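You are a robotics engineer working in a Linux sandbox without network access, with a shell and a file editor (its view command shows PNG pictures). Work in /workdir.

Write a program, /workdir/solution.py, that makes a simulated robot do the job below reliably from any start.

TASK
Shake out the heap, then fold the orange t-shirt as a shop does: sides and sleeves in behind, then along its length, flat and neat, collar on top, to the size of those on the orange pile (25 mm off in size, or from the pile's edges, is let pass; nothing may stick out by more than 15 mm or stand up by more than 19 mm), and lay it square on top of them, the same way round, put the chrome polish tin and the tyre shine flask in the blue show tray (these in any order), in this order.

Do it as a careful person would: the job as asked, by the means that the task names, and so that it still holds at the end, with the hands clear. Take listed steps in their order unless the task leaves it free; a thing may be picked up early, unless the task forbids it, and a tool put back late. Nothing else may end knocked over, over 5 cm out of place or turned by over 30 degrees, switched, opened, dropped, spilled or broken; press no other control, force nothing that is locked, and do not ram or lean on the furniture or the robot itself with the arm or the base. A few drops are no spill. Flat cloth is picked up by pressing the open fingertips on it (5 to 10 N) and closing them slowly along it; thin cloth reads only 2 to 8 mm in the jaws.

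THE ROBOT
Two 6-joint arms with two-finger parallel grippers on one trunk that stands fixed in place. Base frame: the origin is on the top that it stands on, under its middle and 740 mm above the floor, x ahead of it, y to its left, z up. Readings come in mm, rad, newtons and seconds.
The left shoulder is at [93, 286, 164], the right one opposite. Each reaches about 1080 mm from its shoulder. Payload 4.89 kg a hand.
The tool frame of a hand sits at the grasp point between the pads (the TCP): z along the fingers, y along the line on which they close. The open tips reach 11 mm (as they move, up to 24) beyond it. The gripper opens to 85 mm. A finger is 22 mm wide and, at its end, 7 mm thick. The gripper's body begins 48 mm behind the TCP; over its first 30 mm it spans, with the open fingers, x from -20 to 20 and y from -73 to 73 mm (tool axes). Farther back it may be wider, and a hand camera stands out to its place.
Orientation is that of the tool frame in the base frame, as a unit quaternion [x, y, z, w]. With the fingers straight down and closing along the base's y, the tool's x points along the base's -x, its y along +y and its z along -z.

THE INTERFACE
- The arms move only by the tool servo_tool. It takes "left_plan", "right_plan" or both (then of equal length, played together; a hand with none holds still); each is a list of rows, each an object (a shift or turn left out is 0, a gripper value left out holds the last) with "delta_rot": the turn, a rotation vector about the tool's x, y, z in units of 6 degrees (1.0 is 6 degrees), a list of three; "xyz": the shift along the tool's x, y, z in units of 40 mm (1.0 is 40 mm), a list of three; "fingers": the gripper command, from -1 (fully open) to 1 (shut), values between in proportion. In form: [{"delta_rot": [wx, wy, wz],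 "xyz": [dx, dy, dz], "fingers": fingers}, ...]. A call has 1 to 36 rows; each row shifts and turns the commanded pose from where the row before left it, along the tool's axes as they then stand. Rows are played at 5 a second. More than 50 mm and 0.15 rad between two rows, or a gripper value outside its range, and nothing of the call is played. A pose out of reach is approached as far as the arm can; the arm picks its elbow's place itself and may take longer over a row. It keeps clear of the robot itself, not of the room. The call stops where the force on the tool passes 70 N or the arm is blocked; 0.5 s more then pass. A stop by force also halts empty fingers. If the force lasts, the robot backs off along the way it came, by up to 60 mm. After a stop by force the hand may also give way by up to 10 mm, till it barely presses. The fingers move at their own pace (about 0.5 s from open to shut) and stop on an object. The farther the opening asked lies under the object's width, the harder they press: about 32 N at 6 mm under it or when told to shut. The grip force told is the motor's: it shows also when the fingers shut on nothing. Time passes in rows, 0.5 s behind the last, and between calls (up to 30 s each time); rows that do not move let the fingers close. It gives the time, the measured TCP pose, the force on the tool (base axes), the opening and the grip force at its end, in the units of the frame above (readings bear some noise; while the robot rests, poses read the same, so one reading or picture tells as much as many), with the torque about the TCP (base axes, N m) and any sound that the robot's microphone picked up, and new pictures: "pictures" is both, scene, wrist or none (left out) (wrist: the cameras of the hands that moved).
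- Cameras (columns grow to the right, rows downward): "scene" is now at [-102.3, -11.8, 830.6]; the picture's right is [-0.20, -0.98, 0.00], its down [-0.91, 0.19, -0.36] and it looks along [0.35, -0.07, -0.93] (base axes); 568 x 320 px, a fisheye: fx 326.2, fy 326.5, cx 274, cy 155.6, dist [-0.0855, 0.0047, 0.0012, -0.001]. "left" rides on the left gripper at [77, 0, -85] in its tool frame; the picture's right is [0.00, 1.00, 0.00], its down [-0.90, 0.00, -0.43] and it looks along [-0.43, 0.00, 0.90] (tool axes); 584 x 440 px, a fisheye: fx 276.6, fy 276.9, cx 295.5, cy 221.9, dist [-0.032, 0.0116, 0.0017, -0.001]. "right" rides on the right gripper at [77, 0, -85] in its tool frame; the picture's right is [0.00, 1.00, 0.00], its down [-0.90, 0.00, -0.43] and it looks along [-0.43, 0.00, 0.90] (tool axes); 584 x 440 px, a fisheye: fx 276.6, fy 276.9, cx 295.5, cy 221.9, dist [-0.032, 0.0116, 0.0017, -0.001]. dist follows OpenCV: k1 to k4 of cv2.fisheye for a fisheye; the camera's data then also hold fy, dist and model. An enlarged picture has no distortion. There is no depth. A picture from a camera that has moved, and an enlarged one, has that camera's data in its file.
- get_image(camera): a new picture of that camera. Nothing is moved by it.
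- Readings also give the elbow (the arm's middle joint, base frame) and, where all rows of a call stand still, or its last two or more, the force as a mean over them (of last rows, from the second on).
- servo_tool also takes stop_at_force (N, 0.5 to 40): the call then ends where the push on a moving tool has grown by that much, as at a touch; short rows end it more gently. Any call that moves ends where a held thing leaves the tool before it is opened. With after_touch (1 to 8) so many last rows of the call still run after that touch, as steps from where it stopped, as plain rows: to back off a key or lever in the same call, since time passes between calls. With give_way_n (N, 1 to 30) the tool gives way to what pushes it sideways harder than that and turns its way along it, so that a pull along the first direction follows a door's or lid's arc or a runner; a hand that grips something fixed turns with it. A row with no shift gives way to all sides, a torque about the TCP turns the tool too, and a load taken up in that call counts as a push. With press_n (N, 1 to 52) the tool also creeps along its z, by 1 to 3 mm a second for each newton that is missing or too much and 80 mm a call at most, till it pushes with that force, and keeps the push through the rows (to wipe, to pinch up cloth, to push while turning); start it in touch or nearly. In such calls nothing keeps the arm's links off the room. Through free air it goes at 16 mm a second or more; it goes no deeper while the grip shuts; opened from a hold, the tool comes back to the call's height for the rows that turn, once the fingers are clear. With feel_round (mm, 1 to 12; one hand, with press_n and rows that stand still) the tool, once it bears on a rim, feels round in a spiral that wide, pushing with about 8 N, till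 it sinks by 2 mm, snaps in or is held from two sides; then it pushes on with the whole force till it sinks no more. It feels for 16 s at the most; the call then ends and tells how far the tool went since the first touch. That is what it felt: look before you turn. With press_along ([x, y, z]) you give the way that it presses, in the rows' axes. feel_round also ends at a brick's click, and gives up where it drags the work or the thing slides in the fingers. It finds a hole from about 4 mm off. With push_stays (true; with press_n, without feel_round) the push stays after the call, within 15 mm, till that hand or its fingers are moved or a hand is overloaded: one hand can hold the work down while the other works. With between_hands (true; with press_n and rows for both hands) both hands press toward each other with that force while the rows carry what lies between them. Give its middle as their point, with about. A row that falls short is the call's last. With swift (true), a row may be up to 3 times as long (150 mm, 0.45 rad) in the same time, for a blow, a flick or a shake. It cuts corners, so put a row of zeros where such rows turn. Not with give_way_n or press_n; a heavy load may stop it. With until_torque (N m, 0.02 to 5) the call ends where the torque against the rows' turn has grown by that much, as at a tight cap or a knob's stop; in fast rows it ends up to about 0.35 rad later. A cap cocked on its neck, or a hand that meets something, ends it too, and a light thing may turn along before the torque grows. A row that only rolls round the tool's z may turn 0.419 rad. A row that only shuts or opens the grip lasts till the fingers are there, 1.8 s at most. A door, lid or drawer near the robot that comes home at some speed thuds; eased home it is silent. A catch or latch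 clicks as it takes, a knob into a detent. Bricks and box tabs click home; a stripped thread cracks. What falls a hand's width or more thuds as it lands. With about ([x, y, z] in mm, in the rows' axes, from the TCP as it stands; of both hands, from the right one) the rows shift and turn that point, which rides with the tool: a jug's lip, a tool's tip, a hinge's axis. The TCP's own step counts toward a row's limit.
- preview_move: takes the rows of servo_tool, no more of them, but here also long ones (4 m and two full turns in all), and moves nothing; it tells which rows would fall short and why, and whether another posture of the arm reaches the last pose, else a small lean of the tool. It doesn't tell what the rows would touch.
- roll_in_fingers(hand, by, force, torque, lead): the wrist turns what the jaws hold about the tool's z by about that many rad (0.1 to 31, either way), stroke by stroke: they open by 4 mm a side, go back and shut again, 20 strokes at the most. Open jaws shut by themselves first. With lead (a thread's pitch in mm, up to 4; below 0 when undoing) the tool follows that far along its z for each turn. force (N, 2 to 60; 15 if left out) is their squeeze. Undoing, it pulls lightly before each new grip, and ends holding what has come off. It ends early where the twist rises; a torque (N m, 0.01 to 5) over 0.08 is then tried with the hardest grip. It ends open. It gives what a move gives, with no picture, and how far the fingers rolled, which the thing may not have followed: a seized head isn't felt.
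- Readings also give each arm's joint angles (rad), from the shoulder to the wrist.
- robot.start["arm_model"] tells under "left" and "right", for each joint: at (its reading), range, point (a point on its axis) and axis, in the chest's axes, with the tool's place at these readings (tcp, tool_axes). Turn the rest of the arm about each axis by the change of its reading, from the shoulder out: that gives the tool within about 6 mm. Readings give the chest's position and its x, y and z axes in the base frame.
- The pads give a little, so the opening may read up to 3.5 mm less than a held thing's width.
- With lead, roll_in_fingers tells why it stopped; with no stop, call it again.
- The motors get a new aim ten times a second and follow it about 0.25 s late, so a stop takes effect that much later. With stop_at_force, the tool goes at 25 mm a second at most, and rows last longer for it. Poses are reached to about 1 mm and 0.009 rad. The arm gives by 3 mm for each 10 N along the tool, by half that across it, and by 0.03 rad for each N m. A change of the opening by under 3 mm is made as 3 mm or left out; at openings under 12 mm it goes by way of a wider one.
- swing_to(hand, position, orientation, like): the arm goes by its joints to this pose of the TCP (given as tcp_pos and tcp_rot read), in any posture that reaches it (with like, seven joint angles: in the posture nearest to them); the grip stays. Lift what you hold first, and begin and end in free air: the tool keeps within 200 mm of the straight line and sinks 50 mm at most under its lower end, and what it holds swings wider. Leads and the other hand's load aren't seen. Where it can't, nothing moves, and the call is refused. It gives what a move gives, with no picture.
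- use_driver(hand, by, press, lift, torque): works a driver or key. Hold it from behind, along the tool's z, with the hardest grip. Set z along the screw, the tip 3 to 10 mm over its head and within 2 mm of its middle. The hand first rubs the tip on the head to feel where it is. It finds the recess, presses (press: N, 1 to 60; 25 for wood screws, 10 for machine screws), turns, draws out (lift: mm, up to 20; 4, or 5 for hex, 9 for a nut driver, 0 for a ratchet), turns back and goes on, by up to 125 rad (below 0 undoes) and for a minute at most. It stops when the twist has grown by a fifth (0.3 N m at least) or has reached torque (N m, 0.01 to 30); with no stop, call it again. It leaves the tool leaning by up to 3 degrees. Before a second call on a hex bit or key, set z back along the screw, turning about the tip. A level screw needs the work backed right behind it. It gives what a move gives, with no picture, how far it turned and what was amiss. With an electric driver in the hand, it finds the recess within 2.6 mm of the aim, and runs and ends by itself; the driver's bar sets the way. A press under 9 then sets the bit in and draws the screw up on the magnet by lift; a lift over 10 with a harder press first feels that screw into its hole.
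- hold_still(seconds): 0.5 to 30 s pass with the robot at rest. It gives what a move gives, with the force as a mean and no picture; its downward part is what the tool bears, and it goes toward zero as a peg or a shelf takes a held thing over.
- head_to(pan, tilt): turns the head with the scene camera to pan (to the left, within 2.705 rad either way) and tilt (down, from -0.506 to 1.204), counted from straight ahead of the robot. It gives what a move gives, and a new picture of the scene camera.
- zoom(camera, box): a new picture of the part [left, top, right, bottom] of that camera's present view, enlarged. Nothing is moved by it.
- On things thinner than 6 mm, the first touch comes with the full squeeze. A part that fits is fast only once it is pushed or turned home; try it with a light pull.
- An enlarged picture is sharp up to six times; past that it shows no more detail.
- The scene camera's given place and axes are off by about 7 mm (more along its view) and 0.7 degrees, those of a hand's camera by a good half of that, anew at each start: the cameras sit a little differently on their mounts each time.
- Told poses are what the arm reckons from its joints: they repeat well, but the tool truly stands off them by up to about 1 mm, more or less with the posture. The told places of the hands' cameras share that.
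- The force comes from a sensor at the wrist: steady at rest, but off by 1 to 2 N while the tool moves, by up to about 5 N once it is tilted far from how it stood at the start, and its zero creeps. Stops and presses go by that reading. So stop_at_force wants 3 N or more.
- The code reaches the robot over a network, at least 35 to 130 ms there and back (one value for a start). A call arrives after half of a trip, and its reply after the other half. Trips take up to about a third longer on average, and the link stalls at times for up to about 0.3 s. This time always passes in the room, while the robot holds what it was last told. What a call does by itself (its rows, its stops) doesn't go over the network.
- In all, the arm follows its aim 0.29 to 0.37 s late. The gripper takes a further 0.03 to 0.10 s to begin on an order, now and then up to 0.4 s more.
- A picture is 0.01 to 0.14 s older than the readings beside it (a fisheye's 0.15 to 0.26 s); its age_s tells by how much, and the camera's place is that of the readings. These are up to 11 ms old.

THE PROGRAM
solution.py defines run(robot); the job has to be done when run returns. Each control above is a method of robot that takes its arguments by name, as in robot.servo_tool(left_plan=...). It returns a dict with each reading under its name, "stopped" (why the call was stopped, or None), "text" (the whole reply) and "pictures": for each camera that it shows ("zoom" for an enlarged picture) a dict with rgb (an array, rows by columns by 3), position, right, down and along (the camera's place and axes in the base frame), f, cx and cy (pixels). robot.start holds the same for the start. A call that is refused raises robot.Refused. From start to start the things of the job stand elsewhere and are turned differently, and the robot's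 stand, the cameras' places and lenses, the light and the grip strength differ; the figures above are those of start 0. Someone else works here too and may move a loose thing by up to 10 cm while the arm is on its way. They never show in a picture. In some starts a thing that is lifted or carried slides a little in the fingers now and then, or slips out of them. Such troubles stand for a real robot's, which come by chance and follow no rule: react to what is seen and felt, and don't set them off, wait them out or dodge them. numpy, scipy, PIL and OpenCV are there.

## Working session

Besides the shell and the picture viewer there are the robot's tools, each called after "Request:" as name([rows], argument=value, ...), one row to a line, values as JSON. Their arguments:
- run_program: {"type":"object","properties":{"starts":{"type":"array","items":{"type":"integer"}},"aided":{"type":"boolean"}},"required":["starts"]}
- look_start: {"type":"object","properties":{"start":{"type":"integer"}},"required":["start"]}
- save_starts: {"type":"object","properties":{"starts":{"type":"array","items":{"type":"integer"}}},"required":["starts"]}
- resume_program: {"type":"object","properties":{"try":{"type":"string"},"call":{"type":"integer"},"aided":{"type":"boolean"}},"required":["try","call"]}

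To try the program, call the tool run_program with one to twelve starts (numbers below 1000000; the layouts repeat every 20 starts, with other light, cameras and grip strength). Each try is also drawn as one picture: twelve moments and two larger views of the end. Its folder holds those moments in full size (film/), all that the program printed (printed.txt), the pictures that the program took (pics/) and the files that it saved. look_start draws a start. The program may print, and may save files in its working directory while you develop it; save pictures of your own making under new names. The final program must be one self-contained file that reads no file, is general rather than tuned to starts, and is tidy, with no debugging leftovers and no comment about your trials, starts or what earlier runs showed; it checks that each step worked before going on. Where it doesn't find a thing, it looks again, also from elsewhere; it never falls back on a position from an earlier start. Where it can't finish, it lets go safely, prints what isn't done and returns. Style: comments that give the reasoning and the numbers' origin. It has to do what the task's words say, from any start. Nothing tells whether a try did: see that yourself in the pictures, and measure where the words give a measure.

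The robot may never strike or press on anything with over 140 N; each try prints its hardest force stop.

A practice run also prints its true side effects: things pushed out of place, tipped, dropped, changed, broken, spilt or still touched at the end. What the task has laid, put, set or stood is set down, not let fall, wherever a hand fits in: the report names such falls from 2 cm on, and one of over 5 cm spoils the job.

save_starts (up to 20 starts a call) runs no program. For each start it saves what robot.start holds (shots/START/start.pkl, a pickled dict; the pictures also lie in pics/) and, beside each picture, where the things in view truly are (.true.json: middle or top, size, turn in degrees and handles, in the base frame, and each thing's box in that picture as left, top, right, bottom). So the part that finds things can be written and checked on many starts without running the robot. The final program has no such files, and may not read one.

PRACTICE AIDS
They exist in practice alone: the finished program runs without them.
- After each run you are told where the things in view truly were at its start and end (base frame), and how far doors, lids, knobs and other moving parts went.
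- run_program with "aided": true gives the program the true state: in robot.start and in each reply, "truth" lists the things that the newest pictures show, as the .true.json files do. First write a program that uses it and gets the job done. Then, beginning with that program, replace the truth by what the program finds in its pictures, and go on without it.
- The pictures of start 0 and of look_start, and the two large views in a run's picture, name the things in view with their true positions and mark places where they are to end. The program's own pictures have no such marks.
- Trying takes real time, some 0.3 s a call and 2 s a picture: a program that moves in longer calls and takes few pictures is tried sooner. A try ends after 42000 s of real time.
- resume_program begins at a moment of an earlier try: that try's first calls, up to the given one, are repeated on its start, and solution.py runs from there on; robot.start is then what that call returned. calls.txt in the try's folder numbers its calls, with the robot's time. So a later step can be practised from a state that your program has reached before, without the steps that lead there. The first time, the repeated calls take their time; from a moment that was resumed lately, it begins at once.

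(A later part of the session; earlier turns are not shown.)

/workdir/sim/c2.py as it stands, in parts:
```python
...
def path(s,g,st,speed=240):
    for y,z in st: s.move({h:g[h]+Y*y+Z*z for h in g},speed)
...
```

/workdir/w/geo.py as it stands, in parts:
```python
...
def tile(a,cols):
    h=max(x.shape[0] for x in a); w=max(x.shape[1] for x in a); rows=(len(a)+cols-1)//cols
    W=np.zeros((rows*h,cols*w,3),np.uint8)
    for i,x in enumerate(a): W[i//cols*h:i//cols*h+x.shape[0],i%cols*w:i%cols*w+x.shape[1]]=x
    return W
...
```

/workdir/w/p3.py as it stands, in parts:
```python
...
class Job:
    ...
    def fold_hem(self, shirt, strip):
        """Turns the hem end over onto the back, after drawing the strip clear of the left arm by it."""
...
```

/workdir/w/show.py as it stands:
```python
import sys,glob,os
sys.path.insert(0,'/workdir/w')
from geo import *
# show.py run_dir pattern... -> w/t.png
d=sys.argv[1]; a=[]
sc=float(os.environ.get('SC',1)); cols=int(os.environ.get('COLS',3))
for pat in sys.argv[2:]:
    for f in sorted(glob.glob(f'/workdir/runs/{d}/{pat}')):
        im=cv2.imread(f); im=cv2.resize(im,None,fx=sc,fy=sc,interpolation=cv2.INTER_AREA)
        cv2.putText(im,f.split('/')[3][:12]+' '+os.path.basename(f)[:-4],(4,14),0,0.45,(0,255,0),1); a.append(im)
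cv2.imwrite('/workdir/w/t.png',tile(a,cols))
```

View /workdir/w/t.png

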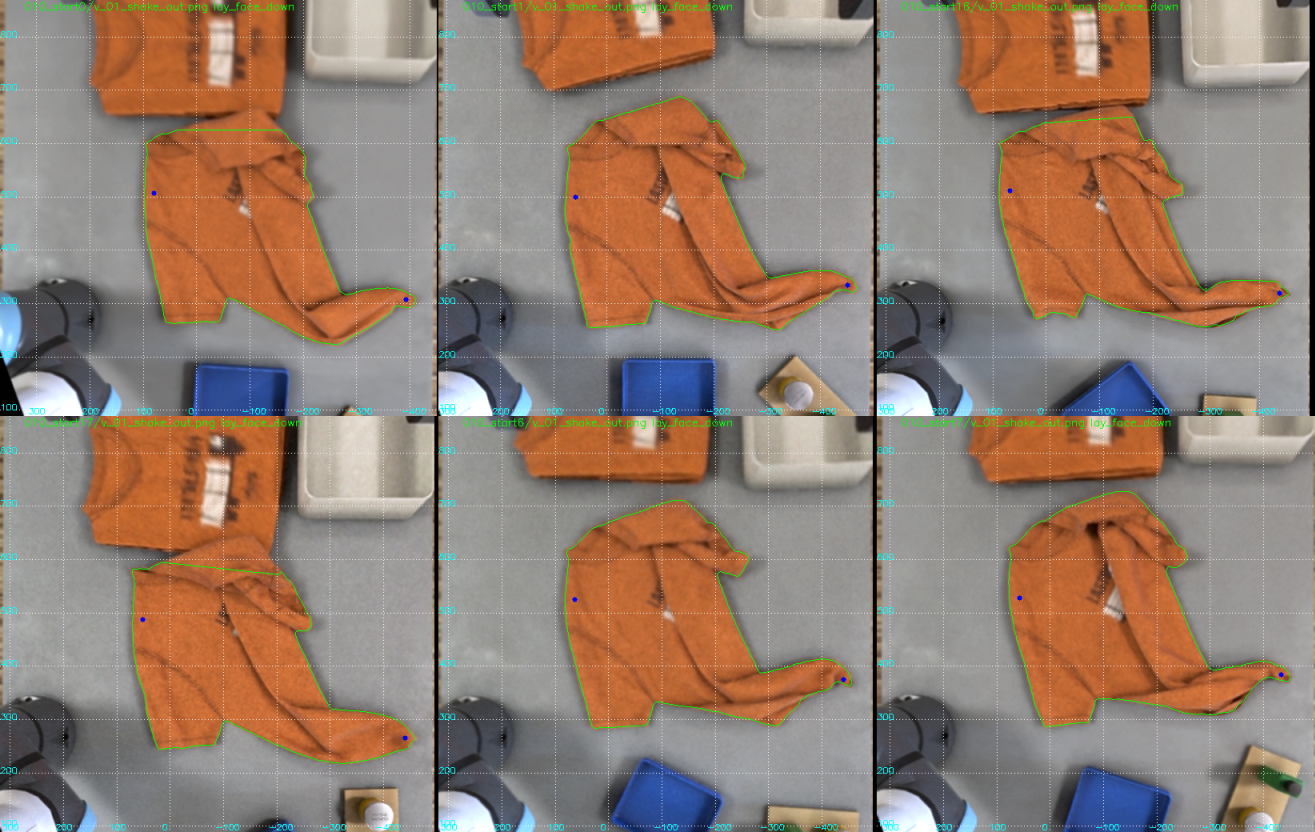

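Request:
run_program(starts=[1,7,6,18,0,17], aided=true)

```text
start 1: the program ran to its end; ended at 282 s after 158 calls; force stops 0; side effects: none; picture: runs/012_start1/film.png
truly, at the start (base frame, mm): orange t-shirt middle [590.0, 262.0, 44.0], its own corners (two of the hem, then the upper outer ends) [[518.0, 323.0, 4.0], [611.0, 268.0, 2.0], [444.0, 230.0, 12.0], [583.0, 353.0, 1.0]], the middle of its top edge [645.0, 162.0, 5.0], 12% lying open; chrome polish tin middle [396.0, -99.0, 28.0], turned -179.0 degrees; meet tray top [226.0, 59.0, 4.0], turned 45.0 degrees; tyre shine flask middle [397.0, -189.0, 62.0], turned -179.0 degrees; polish board middle [396.0, -144.0, 5.0], turned -179.0 degrees; folded orange t-shirt middle [649.0, 654.0, 29.0], turned 59.0 degrees
truly, at the end (base frame, mm): orange t-shirt middle [702.0, 619.0, 56.0], its own corners (two of the hem, then the upper outer ends) [[560.0, 625.0, 46.0], [644.0, 716.0, 52.0], [626.0, 647.0, 57.0], [683.0, 687.0, 51.0]], the middle of its top edge [705.0, 586.0, 72.0], 22% lying open; chrome polish tin middle [254.0, 33.0, 22.0], turned -179.0 degrees; meet tray top [226.0, 59.0, 4.0], turned 45.0 degrees; tyre shine flask middle [200.0, 88.0, 56.0], turned -134.0 degrees; polish board middle [397.0, -144.0, 5.0], turned -179.0 degrees
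['shake_out', 'lay_face_down', 'fold_side', 'fold_hem', 'turn_packet', 'stack']

start 7: the program ran to its end; ended at 167 s after 85 calls; force stops 0; side effects: none; picture: runs/012_start7/film.png
truly, at the start (base frame, mm): orange t-shirt middle [590.0, 262.0, 44.0], its own corners (two of the hem, then the upper outer ends) [[518.0, 323.0, 4.0], [611.0, 268.0, 2.0], [444.0, 230.0, 12.0], [583.0, 353.0, 1.0]], the middle of its top edge [645.0, 162.0, 5.0], 12% lying open; chrome polish tin middle [394.0, -140.0, 28.0], turned -66.0 degrees; meet tray top [228.0, 49.0, 4.0], turned 27.0 degrees; tyre shine flask middle [476.0, -103.0, 62.0], turned -66.0 degrees; polish board middle [435.0, -121.0, 5.0], turned -66.0 degrees; folded orange t-shirt middle [686.0, 653.0, 29.0], turned 49.0 degrees
truly, at the end (base frame, mm): orange t-shirt middle [553.0, 211.0, 13.0], its own corners (two of the hem, then the upper outer ends) [[567.0, 179.0, 19.0], [675.0, 162.0, 26.0], [575.0, 159.0, 24.0], [597.0, 200.0, 4.0]], the middle of its top edge [717.0, 102.0, 2.0], 29% lying open; chrome polish tin middle [394.0, -140.0, 28.0], turned -66.0 degrees; meet tray top [228.0, 49.0, 4.0], turned 27.0 degrees; tyre shine flask middle [476.0, -103.0, 62.0], turned -66.0 degrees; polish board middle [435.0, -121.0, 5.0], turned -66.0 degrees
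['shake_out', 'lay_face_down', 'fold_side', 'fold_hem', 'fold_hem', 'turn_packet', 'turn_packet', 'a move was stopped: stopped in row 8 (left hand): ', 'LATE']

start 6: the program ran to its end; ended at 279 s after 153 calls; force stops 0; side effects: none; picture: runs/012_start6/film.png
truly, at the start (base frame, mm): orange t-shirt middle [570.0, 218.0, 44.0], its own corners (two of the hem, then the upper outer ends) [[642.0, 158.0, 4.0], [549.0, 213.0, 2.0], [715.0, 250.0, 12.0], [576.0, 128.0, 1.0]], the middle of its top edge [515.0, 318.0, 5.0], 12% lying open; chrome polish tin middle [407.0, -196.0, 28.0], turned 41.0 degrees; meet tray top [224.0, 68.0, 4.0], turned 18.0 degrees; tyre shine flask middle [348.0, -128.0, 62.0], turned 41.0 degrees; polish board middle [378.0, -162.0, 5.0], turned 41.0 degrees
truly, at the end (base frame, mm): orange t-shirt middle [718.0, 593.0, 54.0], its own corners (two of the hem, then the upper outer ends) [[554.0, 589.0, 35.0], [657.0, 415.0, 2.0], [804.0, 699.0, 40.0], [664.0, 538.0, 40.0]], the middle of its top edge [716.0, 640.0, 46.0], 24% lying open; chrome polish tin middle [237.0, 32.0, 22.0], turned 41.0 degrees; meet tray top [224.0, 68.0, 4.0], turned 18.0 degrees; tyre shine flask middle [215.0, 104.0, 56.0], turned 18.0 degrees; polish board middle [378.0, -162.0, 5.0], turned 41.0 degrees
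['shake_out', 'lay_face_down', 'fold_side', 'fold_hem', 'turn_packet', 'turn_packet', 'stack']

start 18: the program ran to its end; ended at 266 s after 149 calls; force stops 0; side effects: none; picture: runs/012_start18/film.png
truly, at the start (base frame, mm): orange t-shirt middle [570.0, 218.0, 44.0], its own corners (two of the hem, then the upper outer ends) [[642.0, 158.0, 4.0], [549.0, 213.0, 2.0], [715.0, 250.0, 12.0], [576.0, 128.0, 1.0]], the middle of its top edge [515.0, 318.0, 5.0], 12% lying open; chrome polish tin middle [434.0, -20.0, 28.0], turned 130.0 degrees; meet tray top [225.0, 40.0, 4.0], turned 72.0 degrees; tyre shine flask middle [365.0, -78.0, 62.0], turned 130.0 degrees; polish board middle [400.0, -49.0, 5.0], turned 130.0 degrees; folded orange t-shirt middle [650.0, 645.0, 29.0], turned 28.0 degrees; folded orange t-shirt middle [658.0, 643.0, 10.0], turned 26.0 degrees
truly, at the end (base frame, mm): orange t-shirt middle [690.0, 605.0, 54.0], its own corners (two of the hem, then the upper outer ends) [[703.0, 471.0, 3.0], [734.0, 731.0, 41.0], [743.0, 633.0, 49.0], [570.0, 545.0, 40.0]], the middle of its top edge [659.0, 613.0, 50.0], 24% lying open; chrome polish tin middle [262.0, 34.0, 22.0], turned 131.0 degrees; meet tray top [225.0, 40.0, 4.0], turned 72.0 degrees; tyre shine flask middle [189.0, 58.0, 56.0], turned 72.0 degrees
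['shake_out', 'lay_face_down', 'fold_side', 'fold_hem', 'turn_packet', 'turn_packet', 'stack']

start 0: the program ran to its end; ended at 278 s after 164 calls; force stops 0; side effects: none; picture: runs/012_start0/film.png
truly, at the start (base frame, mm): orange t-shirt middle [519.0, 262.0, 44.0], its own corners (two of the hem, then the upper outer ends) [[447.0, 323.0, 4.0], [540.0, 268.0, 2.0], [374.0, 230.0, 12.0], [513.0, 353.0, 1.0]], the middle of its top edge [574.0, 162.0, 5.0], 12% lying open; chrome polish tin middle [289.0, -126.0, 28.0], turned -173.0 degrees; meet tray top [196.0, 72.0, 4.0], turned 42.0 degrees; tyre shine flask middle [300.0, -215.0, 62.0], turned -173.0 degrees; folded orange t-shirt middle [586.0, 616.0, 29.0], turned 45.0 degrees; folded orange t-shirt middle [594.0, 616.0, 10.0], turned 42.0 degrees; polish board middle [295.0, -170.0, 5.0], turned -173.0 degrees
truly, at the end (base frame, mm): orange t-shirt middle [629.0, 560.0, 57.0], its own corners (two of the hem, then the upper outer ends) [[678.0, 449.0, 2.0], [618.0, 675.0, 47.0], [603.0, 581.0, 40.0], [596.0, 458.0, 40.0]], the middle of its top edge [600.0, 562.0, 58.0], 23% lying open; chrome polish tin middle [223.0, 47.0, 22.0], turned -173.0 degrees; meet tray top [196.0, 72.0, 4.0], turned 42.0 degrees; tyre shine flask middle [173.0, 100.0, 56.0], turned -138.0 degrees; polish board middle [295.0, -170.0, 5.0], turned -173.0 degrees
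['shake_out', 'lay_face_down', 'fold_side', 'fold_hem', 'fold_hem', 'fold_hem', 'turn_packet', 'turn_packet', 'stack']

start 17: the program ran to its end; ended at 283 s after 160 calls; force stops 0; side effects: none; picture: runs/012_start17/film.png
truly, at the start (base frame, mm): orange t-shirt middle [519.0, 191.0, 44.0], its own corners (two of the hem, then the upper outer ends) [[447.0, 252.0, 4.0], [540.0, 197.0, 2.0], [374.0, 159.0, 12.0], [513.0, 282.0, 1.0]], the middle of its top edge [574.0, 92.0, 5.0], 12% lying open; chrome polish tin middle [410.0, -127.0, 28.0], turned 136.0 degrees; meet tray top [188.0, -66.0, 4.0], turned 77.0 degrees; tyre shine flask middle [348.0, -193.0, 62.0], turned 136.0 degrees; polish board middle [379.0, -160.0, 5.0], turned 136.0 degrees
truly, at the end (base frame, mm): orange t-shirt middle [642.0, 518.0, 59.0], its own corners (two of the hem, then the upper outer ends) [[538.0, 544.0, 42.0], [595.0, 606.0, 53.0], [559.0, 562.0, 60.0], [637.0, 589.0, 53.0]], the middle of its top edge [628.0, 483.0, 59.0], 20% lying open; chrome polish tin middle [225.0, -75.0, 22.0], turned 136.0 degrees; meet tray top [188.0, -66.0, 4.0], turned 77.0 degrees; tyre shine flask middle [148.0, -55.0, 56.0], turned 77.0 degrees; polish board middle [379.0, -160.0, 5.0], turned 136.0 degrees
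['shake_out', 'lay_face_down', 'fold_side', 'fold_hem', 'fold_hem', 'fold_hem', 'turn_packet', 'stack']
```

```bash
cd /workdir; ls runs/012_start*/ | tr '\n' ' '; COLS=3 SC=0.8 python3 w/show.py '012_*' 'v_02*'
```

```text
runs/012_start0/: calls.txt film film.png log.pkl log.txt pics printed.txt s_01_after_.png s_02_after_shake_out.png s_03_lay_face_down5.png s_04_after_lay_face_down.png s_05_after_fold_side.png s_06_after_fold_hem.png s_07_after_fold_hem.png s_08_fold_hem2.png s_09_after_fold_hem.png s_10_after_turn_packet.png s_11_after_turn_packet.png s_12_stack3.png s_13_stack5.png s_14_stacked.png s_15_returned.png solution.py v_00_.png v_01_shake_out.png v_02_lay_face_down.png v_03_fold_side.png v_04_fold_hem.png v_05_fold_hem.png v_06_fold_hem.png v_07_turn_packet.png v_08_turn_packet.png v_pile.png v_pile0.png  runs/012_start1/: calls.txt film film.png log.pkl log.txt pics printed.txt s_01_after_.png s_02_after_shake_out.png s_03_lay_face_down5.png s_04_after_lay_face_down.png s_05_after_fold_side.png s_06_fold_hem2.png s_07_after_fold_hem.png s_08_after_turn_packet.png s_09_stack3.png s_10_stack5.png s_11_stacked.png s_12_returned.png solution.py v_00_.png v_01_shake_out.png v_02_lay_face_down.png v_03_fold_side.png v_04_fold_hem.png v_05_turn_packet.png v_pile.png v_pile0.png  runs/012_start17/: calls.txt film film.png log.pkl log.txt pics printed.txt s_01_after_.png s_02_after_shake_out.png s_03_lay_face_down5.png s_04_after_lay_face_down.png s_05_after_fold_side.png s_06_after_fold_hem.png s_07_after_fold_hem.png s_08_fold_hem2.png s_09_after_fold_hem.png s_10_after_turn_packet.png s_11_stack3.png s_12_stack5.png s_13_stacked.png s_14_returned.png solution.py v_00_.png v_01_shake_out.png v_02_lay_face_down.png v_03_fold_side.png v_04_fold_hem.png v_05_fold_hem.png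 v_06_fold_hem.png v_07_turn_packet.png v_pile.png v_pile0.png  runs/012_start18/: calls.txt film film.png log.pkl log.txt pics printed.txt s_01_after_.png s_02_after_shake_out.png s_03_lay_face_down5.png s_04_after_lay_face_down.png s_05_after_fold_side.png s_06_fold_hem2.png s_07_after_fold_hem.png s_08_after_turn_packet.png s_09_after_turn_packet.png s_10_stack3.png s_11_stack5.png s_12_stacked.png s_13_returned.png solution.py v_00_.png v_01_shake_out.png v_02_lay_face_down.png v_03_fold_side.png v_04_fold_hem.png v_05_turn_packet.png v_06_turn_packet.png v_pile.png v_pile0.png  runs/012_start6/: calls.txt film film.png log.pkl log.txt pics printed.txt s_01_after_.png s_02_after_shake_out.png s_03_lay_face_down5.png s_04_after_lay_face_down.png s_05_after_fold_side.png s_06_fold_hem2.png s_07_after_fold_hem.png s_08_after_turn_packet.png s_09_after_turn_packet.png s_10_stack3.png s_11_stack5.png s_12_stacked.png s_13_returned.png solution.py v_00_.png v_01_shake_out.png v_02_lay_face_down.png v_03_fold_side.png v_04_fold_hem.png v_05_turn_packet.png v_06_turn_packet.png v_pile.png v_pile0.png  runs/012_start7/: calls.txt film film.png log.pkl log.txt pics printed.txt s_01_after_.png s_02_after_shake_out.png s_03_lay_face_down5.png s_04_after_lay_face_down.png s_05_after_fold_side.png s_06_after_fold_hem.png s_07_fold_hem2.png s_08_after_fold_hem.png s_09_after_turn_packet.png s_10_trouble.png s_11_after_trouble.png solution.py v_00_.png v_01_shake_out.png v_02_lay_face_down.png v_03_fold_side.png v_04_fold_hem.png v_05_fold_hem.png v_06_turn_packet.png v_07_trouble.png 
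```

View /workdir/w/t.png

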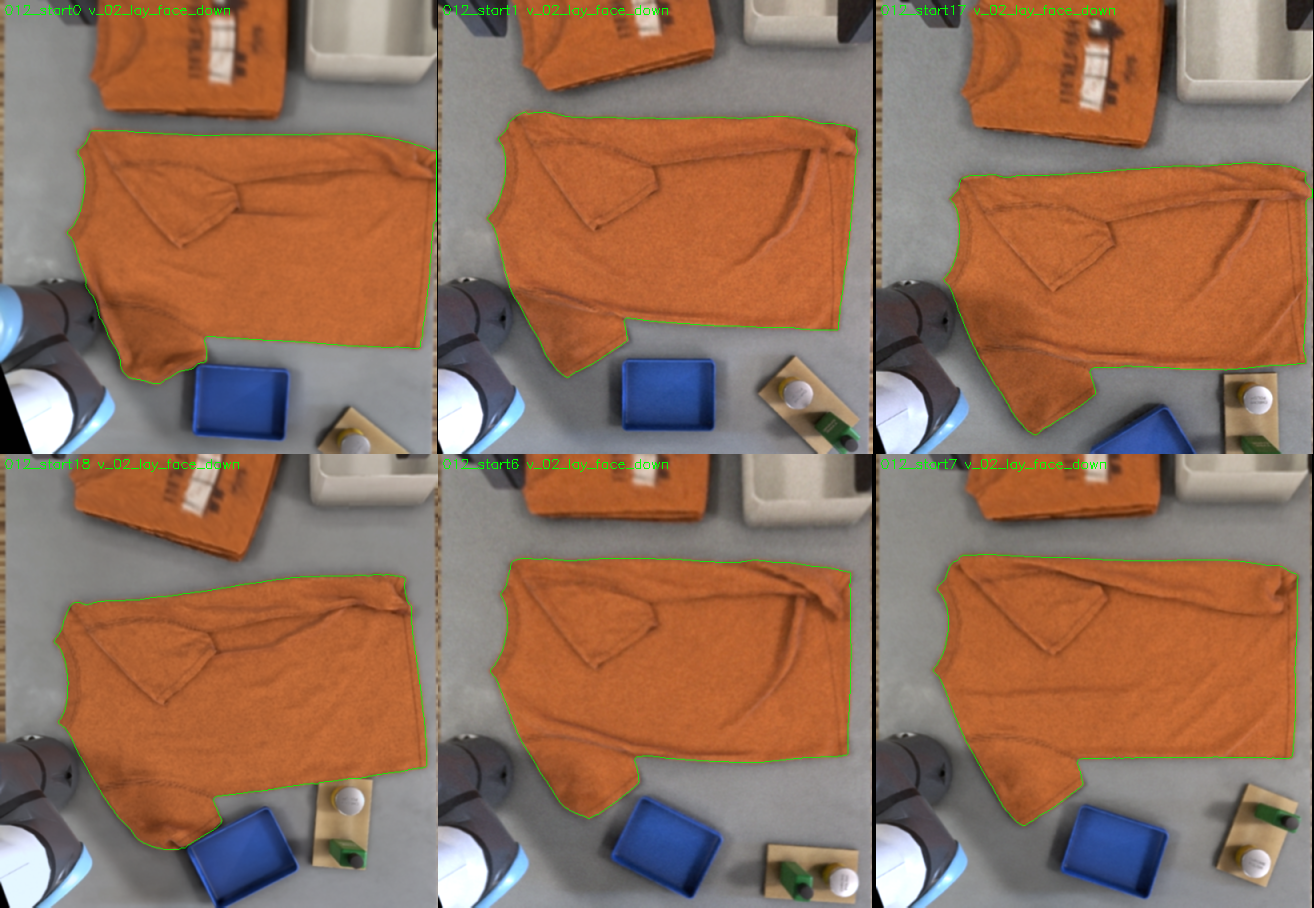

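```bash
cd /workdir && COLS=3 SC=0.8 python3 w/show.py '012_*' 'v_03*'; cp w/t.png w/t1.png; python3 - <<'EOF'
import glob,cv2,sys
sys.path.insert(0,'/workdir/w')
from geo import *
a=[]
for d in sorted(glob.glob('/workdir/runs/012_*')):
    f=sorted(glob.glob(d+'/v_*fold_hem.png'))[-1]; im=cv2.imread(f); im=cv2.resize(im,None,fx=.8,fy=.8,interpolation=cv2.INTER_AREA); cv2.putText(im,f[14:],(4,14),0,.45,(0,255,0),1); a.append(im)
cv2.imwrite('/workdir/w/t.png',tile(a,3))
EOF
for s in 0 1 17 18 6 7; do echo "--- $s"; grep -E 'as_folded|chosen|FORCED|TROUBLE|layout' runs/012_start$s/log.txt | cut -c1-200; done
```

```text
--- 0
layout 0 {'HEM_FLAP_BACK': 70, 'FOLD_WIDTH': 290}
print None collar None chosen shake_out
as_folded Box([ 550.5 -182.5] 13.2deg 217x215) 23.400567455820607
print None collar None chosen lay_face_down
print None collar [array([581.2, 232.2]), array([0.1, 1. ])] chosen lay_face_down
as_folded Box([ 486.1 -100.7] 0.6deg 399x685) 63.98041257859222
FORCED [[ 694.5  162.2]
print None collar [array([571.5, 227.8]), array([0.1, 1. ])] chosen fold_hem
as_folded Box([ 541.8 -105.8] -2.0deg 274x680) 13.017165933668707
print None collar [array([575.2, 253.2]), array([0.1, 1. ])] chosen fold_hem
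as_folded Box([543.5 -78.5] -2.4deg 273x675) 13.471379045590112
print None collar [array([573. , 262.2]), array([0.1, 1. ])] chosen fold_hem
as_folded Box([542.9 -70.1] -2.4deg 273x676) 12.68917069221338
print None collar [array([583.5,  10.2]), array([0.2, 1. ])] chosen shake_out
as_folded Box([ 548.7 -187.8] -4.0deg 277x415) 9.581577805488621
FORCED
print None collar [array([ 516. , -438.2]), array([ 0.2, -1. ])] chosen turn_packet
as_folded Box([ 485.5 -246.2] -163.1deg 268x404) 9.289428563594981
print None collar [array([ 469.5, -433. ]), array([-0.1, -1. ])] chosen stack
as_folded Box([ 484.3 -243.2] -175.2deg 266x403) 8.554768511400283
--- 1
layout 1 {'HEM_FLAP_BACK': 55}
print None collar None chosen shake_out
as_folded Box([ 605.5 -235.3] 16.2deg 219x228) 26.553410286665837
print None collar None chosen lay_face_down
print None collar [array([606. , 213.5]), array([0.1, 1. ])] chosen lay_face_down
as_folded Box([ 516.3 -117.4] 2.0deg 404x681) 74.65812870253558
FORCED [[ 727.5  143.5]
print None collar [array([600.8, 212. ]), array([0.1, 1. ])] chosen fold_hem
as_folded Box([ 572.  -121.5] -2.1deg 287x684) 8.554431433481113
print None collar [array([593.2, -44.5]), array([0.1, 1. ])] chosen shake_out
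as_folded Box([ 572. -244.] -1.3deg 289x417) 8.667599909710134
FORCED
print None collar [array([ 521.2, -478.8]), array([ 0., -1.])] chosen stack
as_folded Box([ 502.5 -285.8] -169.4deg 277x404) 12.149821245934305
--- 17
layout 17 {'HEM_FLAP_BACK': 70, 'FOLD_WIDTH': 290, 'HEM_TRAVEL': 235}
print None collar None chosen shake_out
as_folded Box([ 497.6 -231.2] 14.6deg 206x217) 27.634851379660887
print None collar None chosen lay_face_down
print None collar [array([492. , 192.5]), array([0.1, 1. ])] chosen lay_face_down
as_folded Box([ 421.4 -143.7] 5.7deg 395x682) 80.7994955608138
FORCED [[ 610.5  122.5]
print None collar [array([480. , 188.8]), array([0.1, 1. ])] chosen fold_hem
as_folded Box([ 474.9 -145.2] 2.6deg 280x681) 11.768677170553644
print None collar [array([477.8, 207.5]), array([0., 1.])] chosen fold_hem
as_folded Box([ 473.6 -124.7] 2.4deg 278x676) 11.85914471407699
print None collar [array([477. , 210.5]), array([0., 1.])] chosen fold_hem
as_folded Box([ 473.8 -120.9] 2.4deg 278x671) 12.222649260676349
print None collar [array([484.5, -37.8]), array([0.1, 1. ])] chosen shake_out
as_folded Box([ 471.8 -238.2] 3.0deg 279x417) 8.215363037158454
FORCED
print None collar None chosen lay_face_down
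as_folded Box([ 470.5 -292.7] -163.5deg 268x404) 15.70342052895721
FORCED
--- 18
layout 18 {'HEM_FLAP_BACK': 75, 'ROLL_OVER': 200}
print None collar [array([ 604.5, -343.8]), array([ 0.2, -1. ])] chosen shake_out
as_folded Box([ 570.8 -252.5] -168.6deg 197x192) 21.179084381287666
print None collar None chosen lay_face_down
print None collar [array([511.5, 218. ]), array([-0.1,  1. ])] chosen fold_side
as_folded Box([ 488.  -123.1] 10.0deg 402x681) 64.85288903123592
print None collar [array([504.8, 213.5]), array([-0.1,  1. ])] chosen fold_hem
as_folded Box([ 542.8 -120.3] 6.3deg 282x679) 15.544616235725414
print None collar [array([542.2, -44.5]), array([-0.,  1.])] chosen turn_packet
as_folded Box([ 563.6 -239.4] 7.0deg 286x404) 9.448395100602482
print None collar [array([ 603.8, -475. ]), array([ 0.1, -1. ])] chosen turn_packet
as_folded Box([ 563.3 -291. ] -164.4deg 279x396) 8.809663427469303
print None collar [array([ 555. , -477.2]), array([-0.1, -1. ])] chosen stack
as_folded Box([ 565.4 -289.5] -179.5deg 278x395) 8.351553133942929
--- 6
layout 6 {'HEM_FLAP_BACK': 90, 'FOLD_WIDTH': 284, 'HEM_TRAVEL': 255, 'TURN_FORCE': 11}
print None collar [array([ 603.8, -343. ]), array([ 0.2, -1. ])] chosen shake_out
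as_folded Box([ 569.4 -253. ] -168.7deg 196x191) 20.09740896733902
print None collar None chosen lay_face_down
print None collar [array([606. , 211.2]), array([0.1, 1. ])] chosen fold_side
as_folded Box([ 542.9 -116.7] 2.7deg 392x675) 82.59225491724399
print None collar [array([598.5, 208.2]), array([0.1, 1. ])] chosen fold_hem
as_folded Box([ 597.1 -119.4] -2.0deg 271x669) 10.007886917517126
print None collar [array([555.8, -39.2]), array([0.1, 1. ])] chosen shake_out
as_folded Box([ 570.3 -234. ] 1.2deg 282x409) 14.185944345275004
FORCED
print None collar [array([ 669.8, -429.2]), array([ 0.6, -0.8])] chosen turn_packet
as_folded Box([ 539.1 -290.7] -138.6deg 272x395) 9.387422965334139
print None collar [array([ 540. , -466.8]), array([-0.1, -1. ])] chosen stack
as_folded Box([ 520.3 -280.3] -175.1deg 266x397) 10.991810625601175
--- 7
layout 7 {'HEM_FLAP_BACK': 75, 'FOLD_WIDTH': 290, 'TURN_FORCE': 20}
print None collar None chosen shake_out
as_folded Box([ 607.7 -233.2] 16.7deg 219x229) 27.95652041241675
print None collar [array([723.8,   4.2]), array([0.5, 0.8])] chosen lay_face_down
print None collar [array([612. , 209.8]), array([0., 1.])] chosen fold_side
as_folded Box([ 543.2 -127.1] 3.4deg 397x681) 91.2364119901892
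print None collar [array([610.5, 206. ]), array([0., 1.])] chosen fold_hem
as_folded Box([ 599.7 -131. ] -3.0deg 272x675) 11.172626764709946
print None collar [array([610.5, 211.2]), array([0.1, 1. ])] chosen fold_hem
as_folded Box([ 599.7 -124.6] -3.1deg 273x674) 9.772421396248092
print None collar [array([585. , -45.2]), array([0., 1.])] chosen shake_out
as_folded Box([ 590.2 -245.5] 0.2deg 284x408) 9.948888734884207
FORCED
print None collar None chosen lay_face_down
as_folded Box([ 551.3 -275.1] -158.2deg 269x396) 17.42870056367626
FORCED
!!! TROUBLE a move was stopped: stopped in row 8 (left hand): the held thing left the tool; the commanded pose is now the measured one
print None collar None chosen shake_out
as_folded Box([ 548.4 -256.5] 4.6deg 254x387) 24.856855341330856
```

View /workdir/w/t1.png

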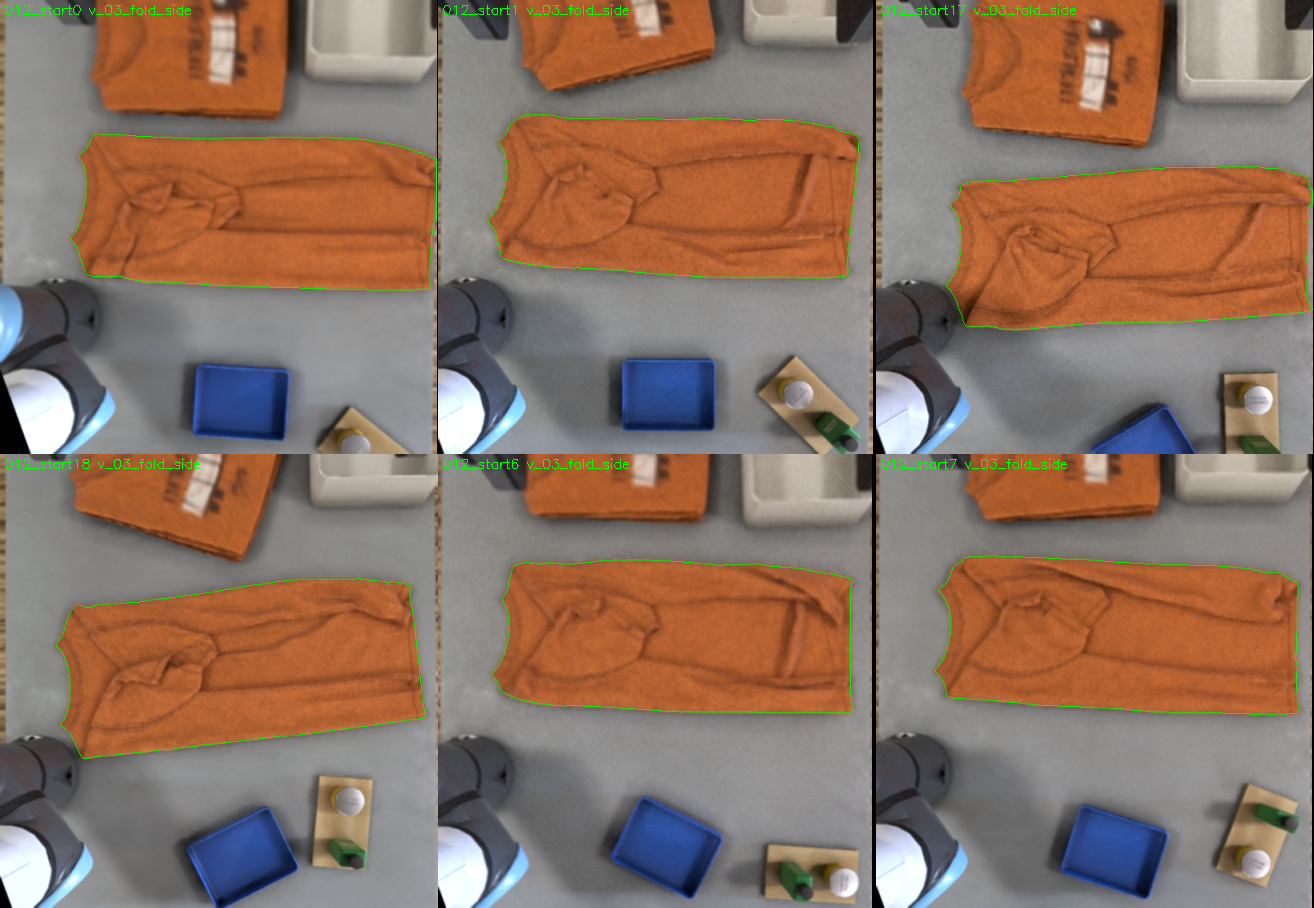

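View /workdir/w/t.png

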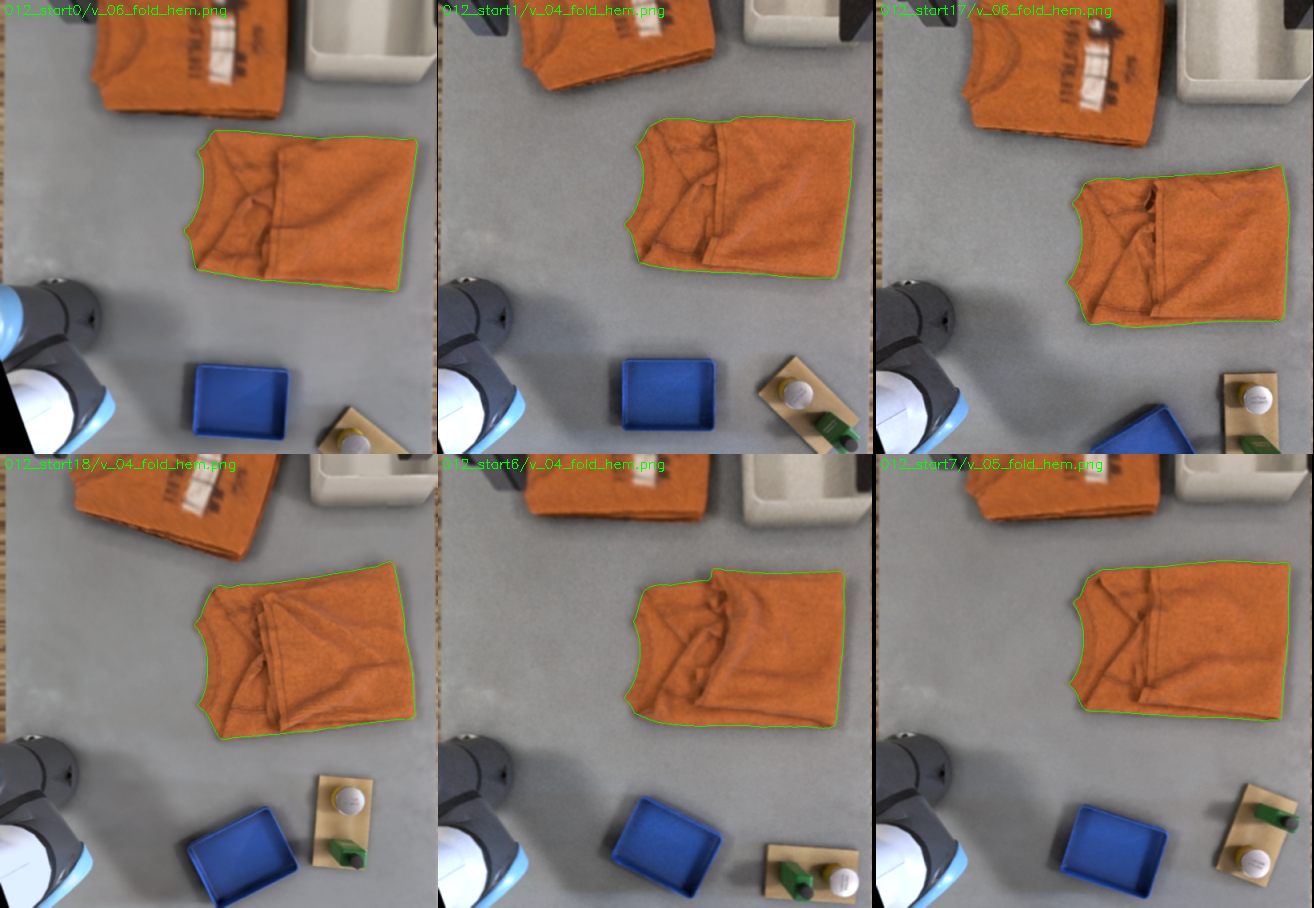

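```bash
cd /workdir && COLS=4 SC=0.62 python3 w/show.py '012_*' 'v_*turn*' 'v_*trouble*'; cp w/t.png w/t1.png; COLS=4 SC=0.85 python3 w/show.py '012_*' 'v_pile*'
```

```text
(no output)
```

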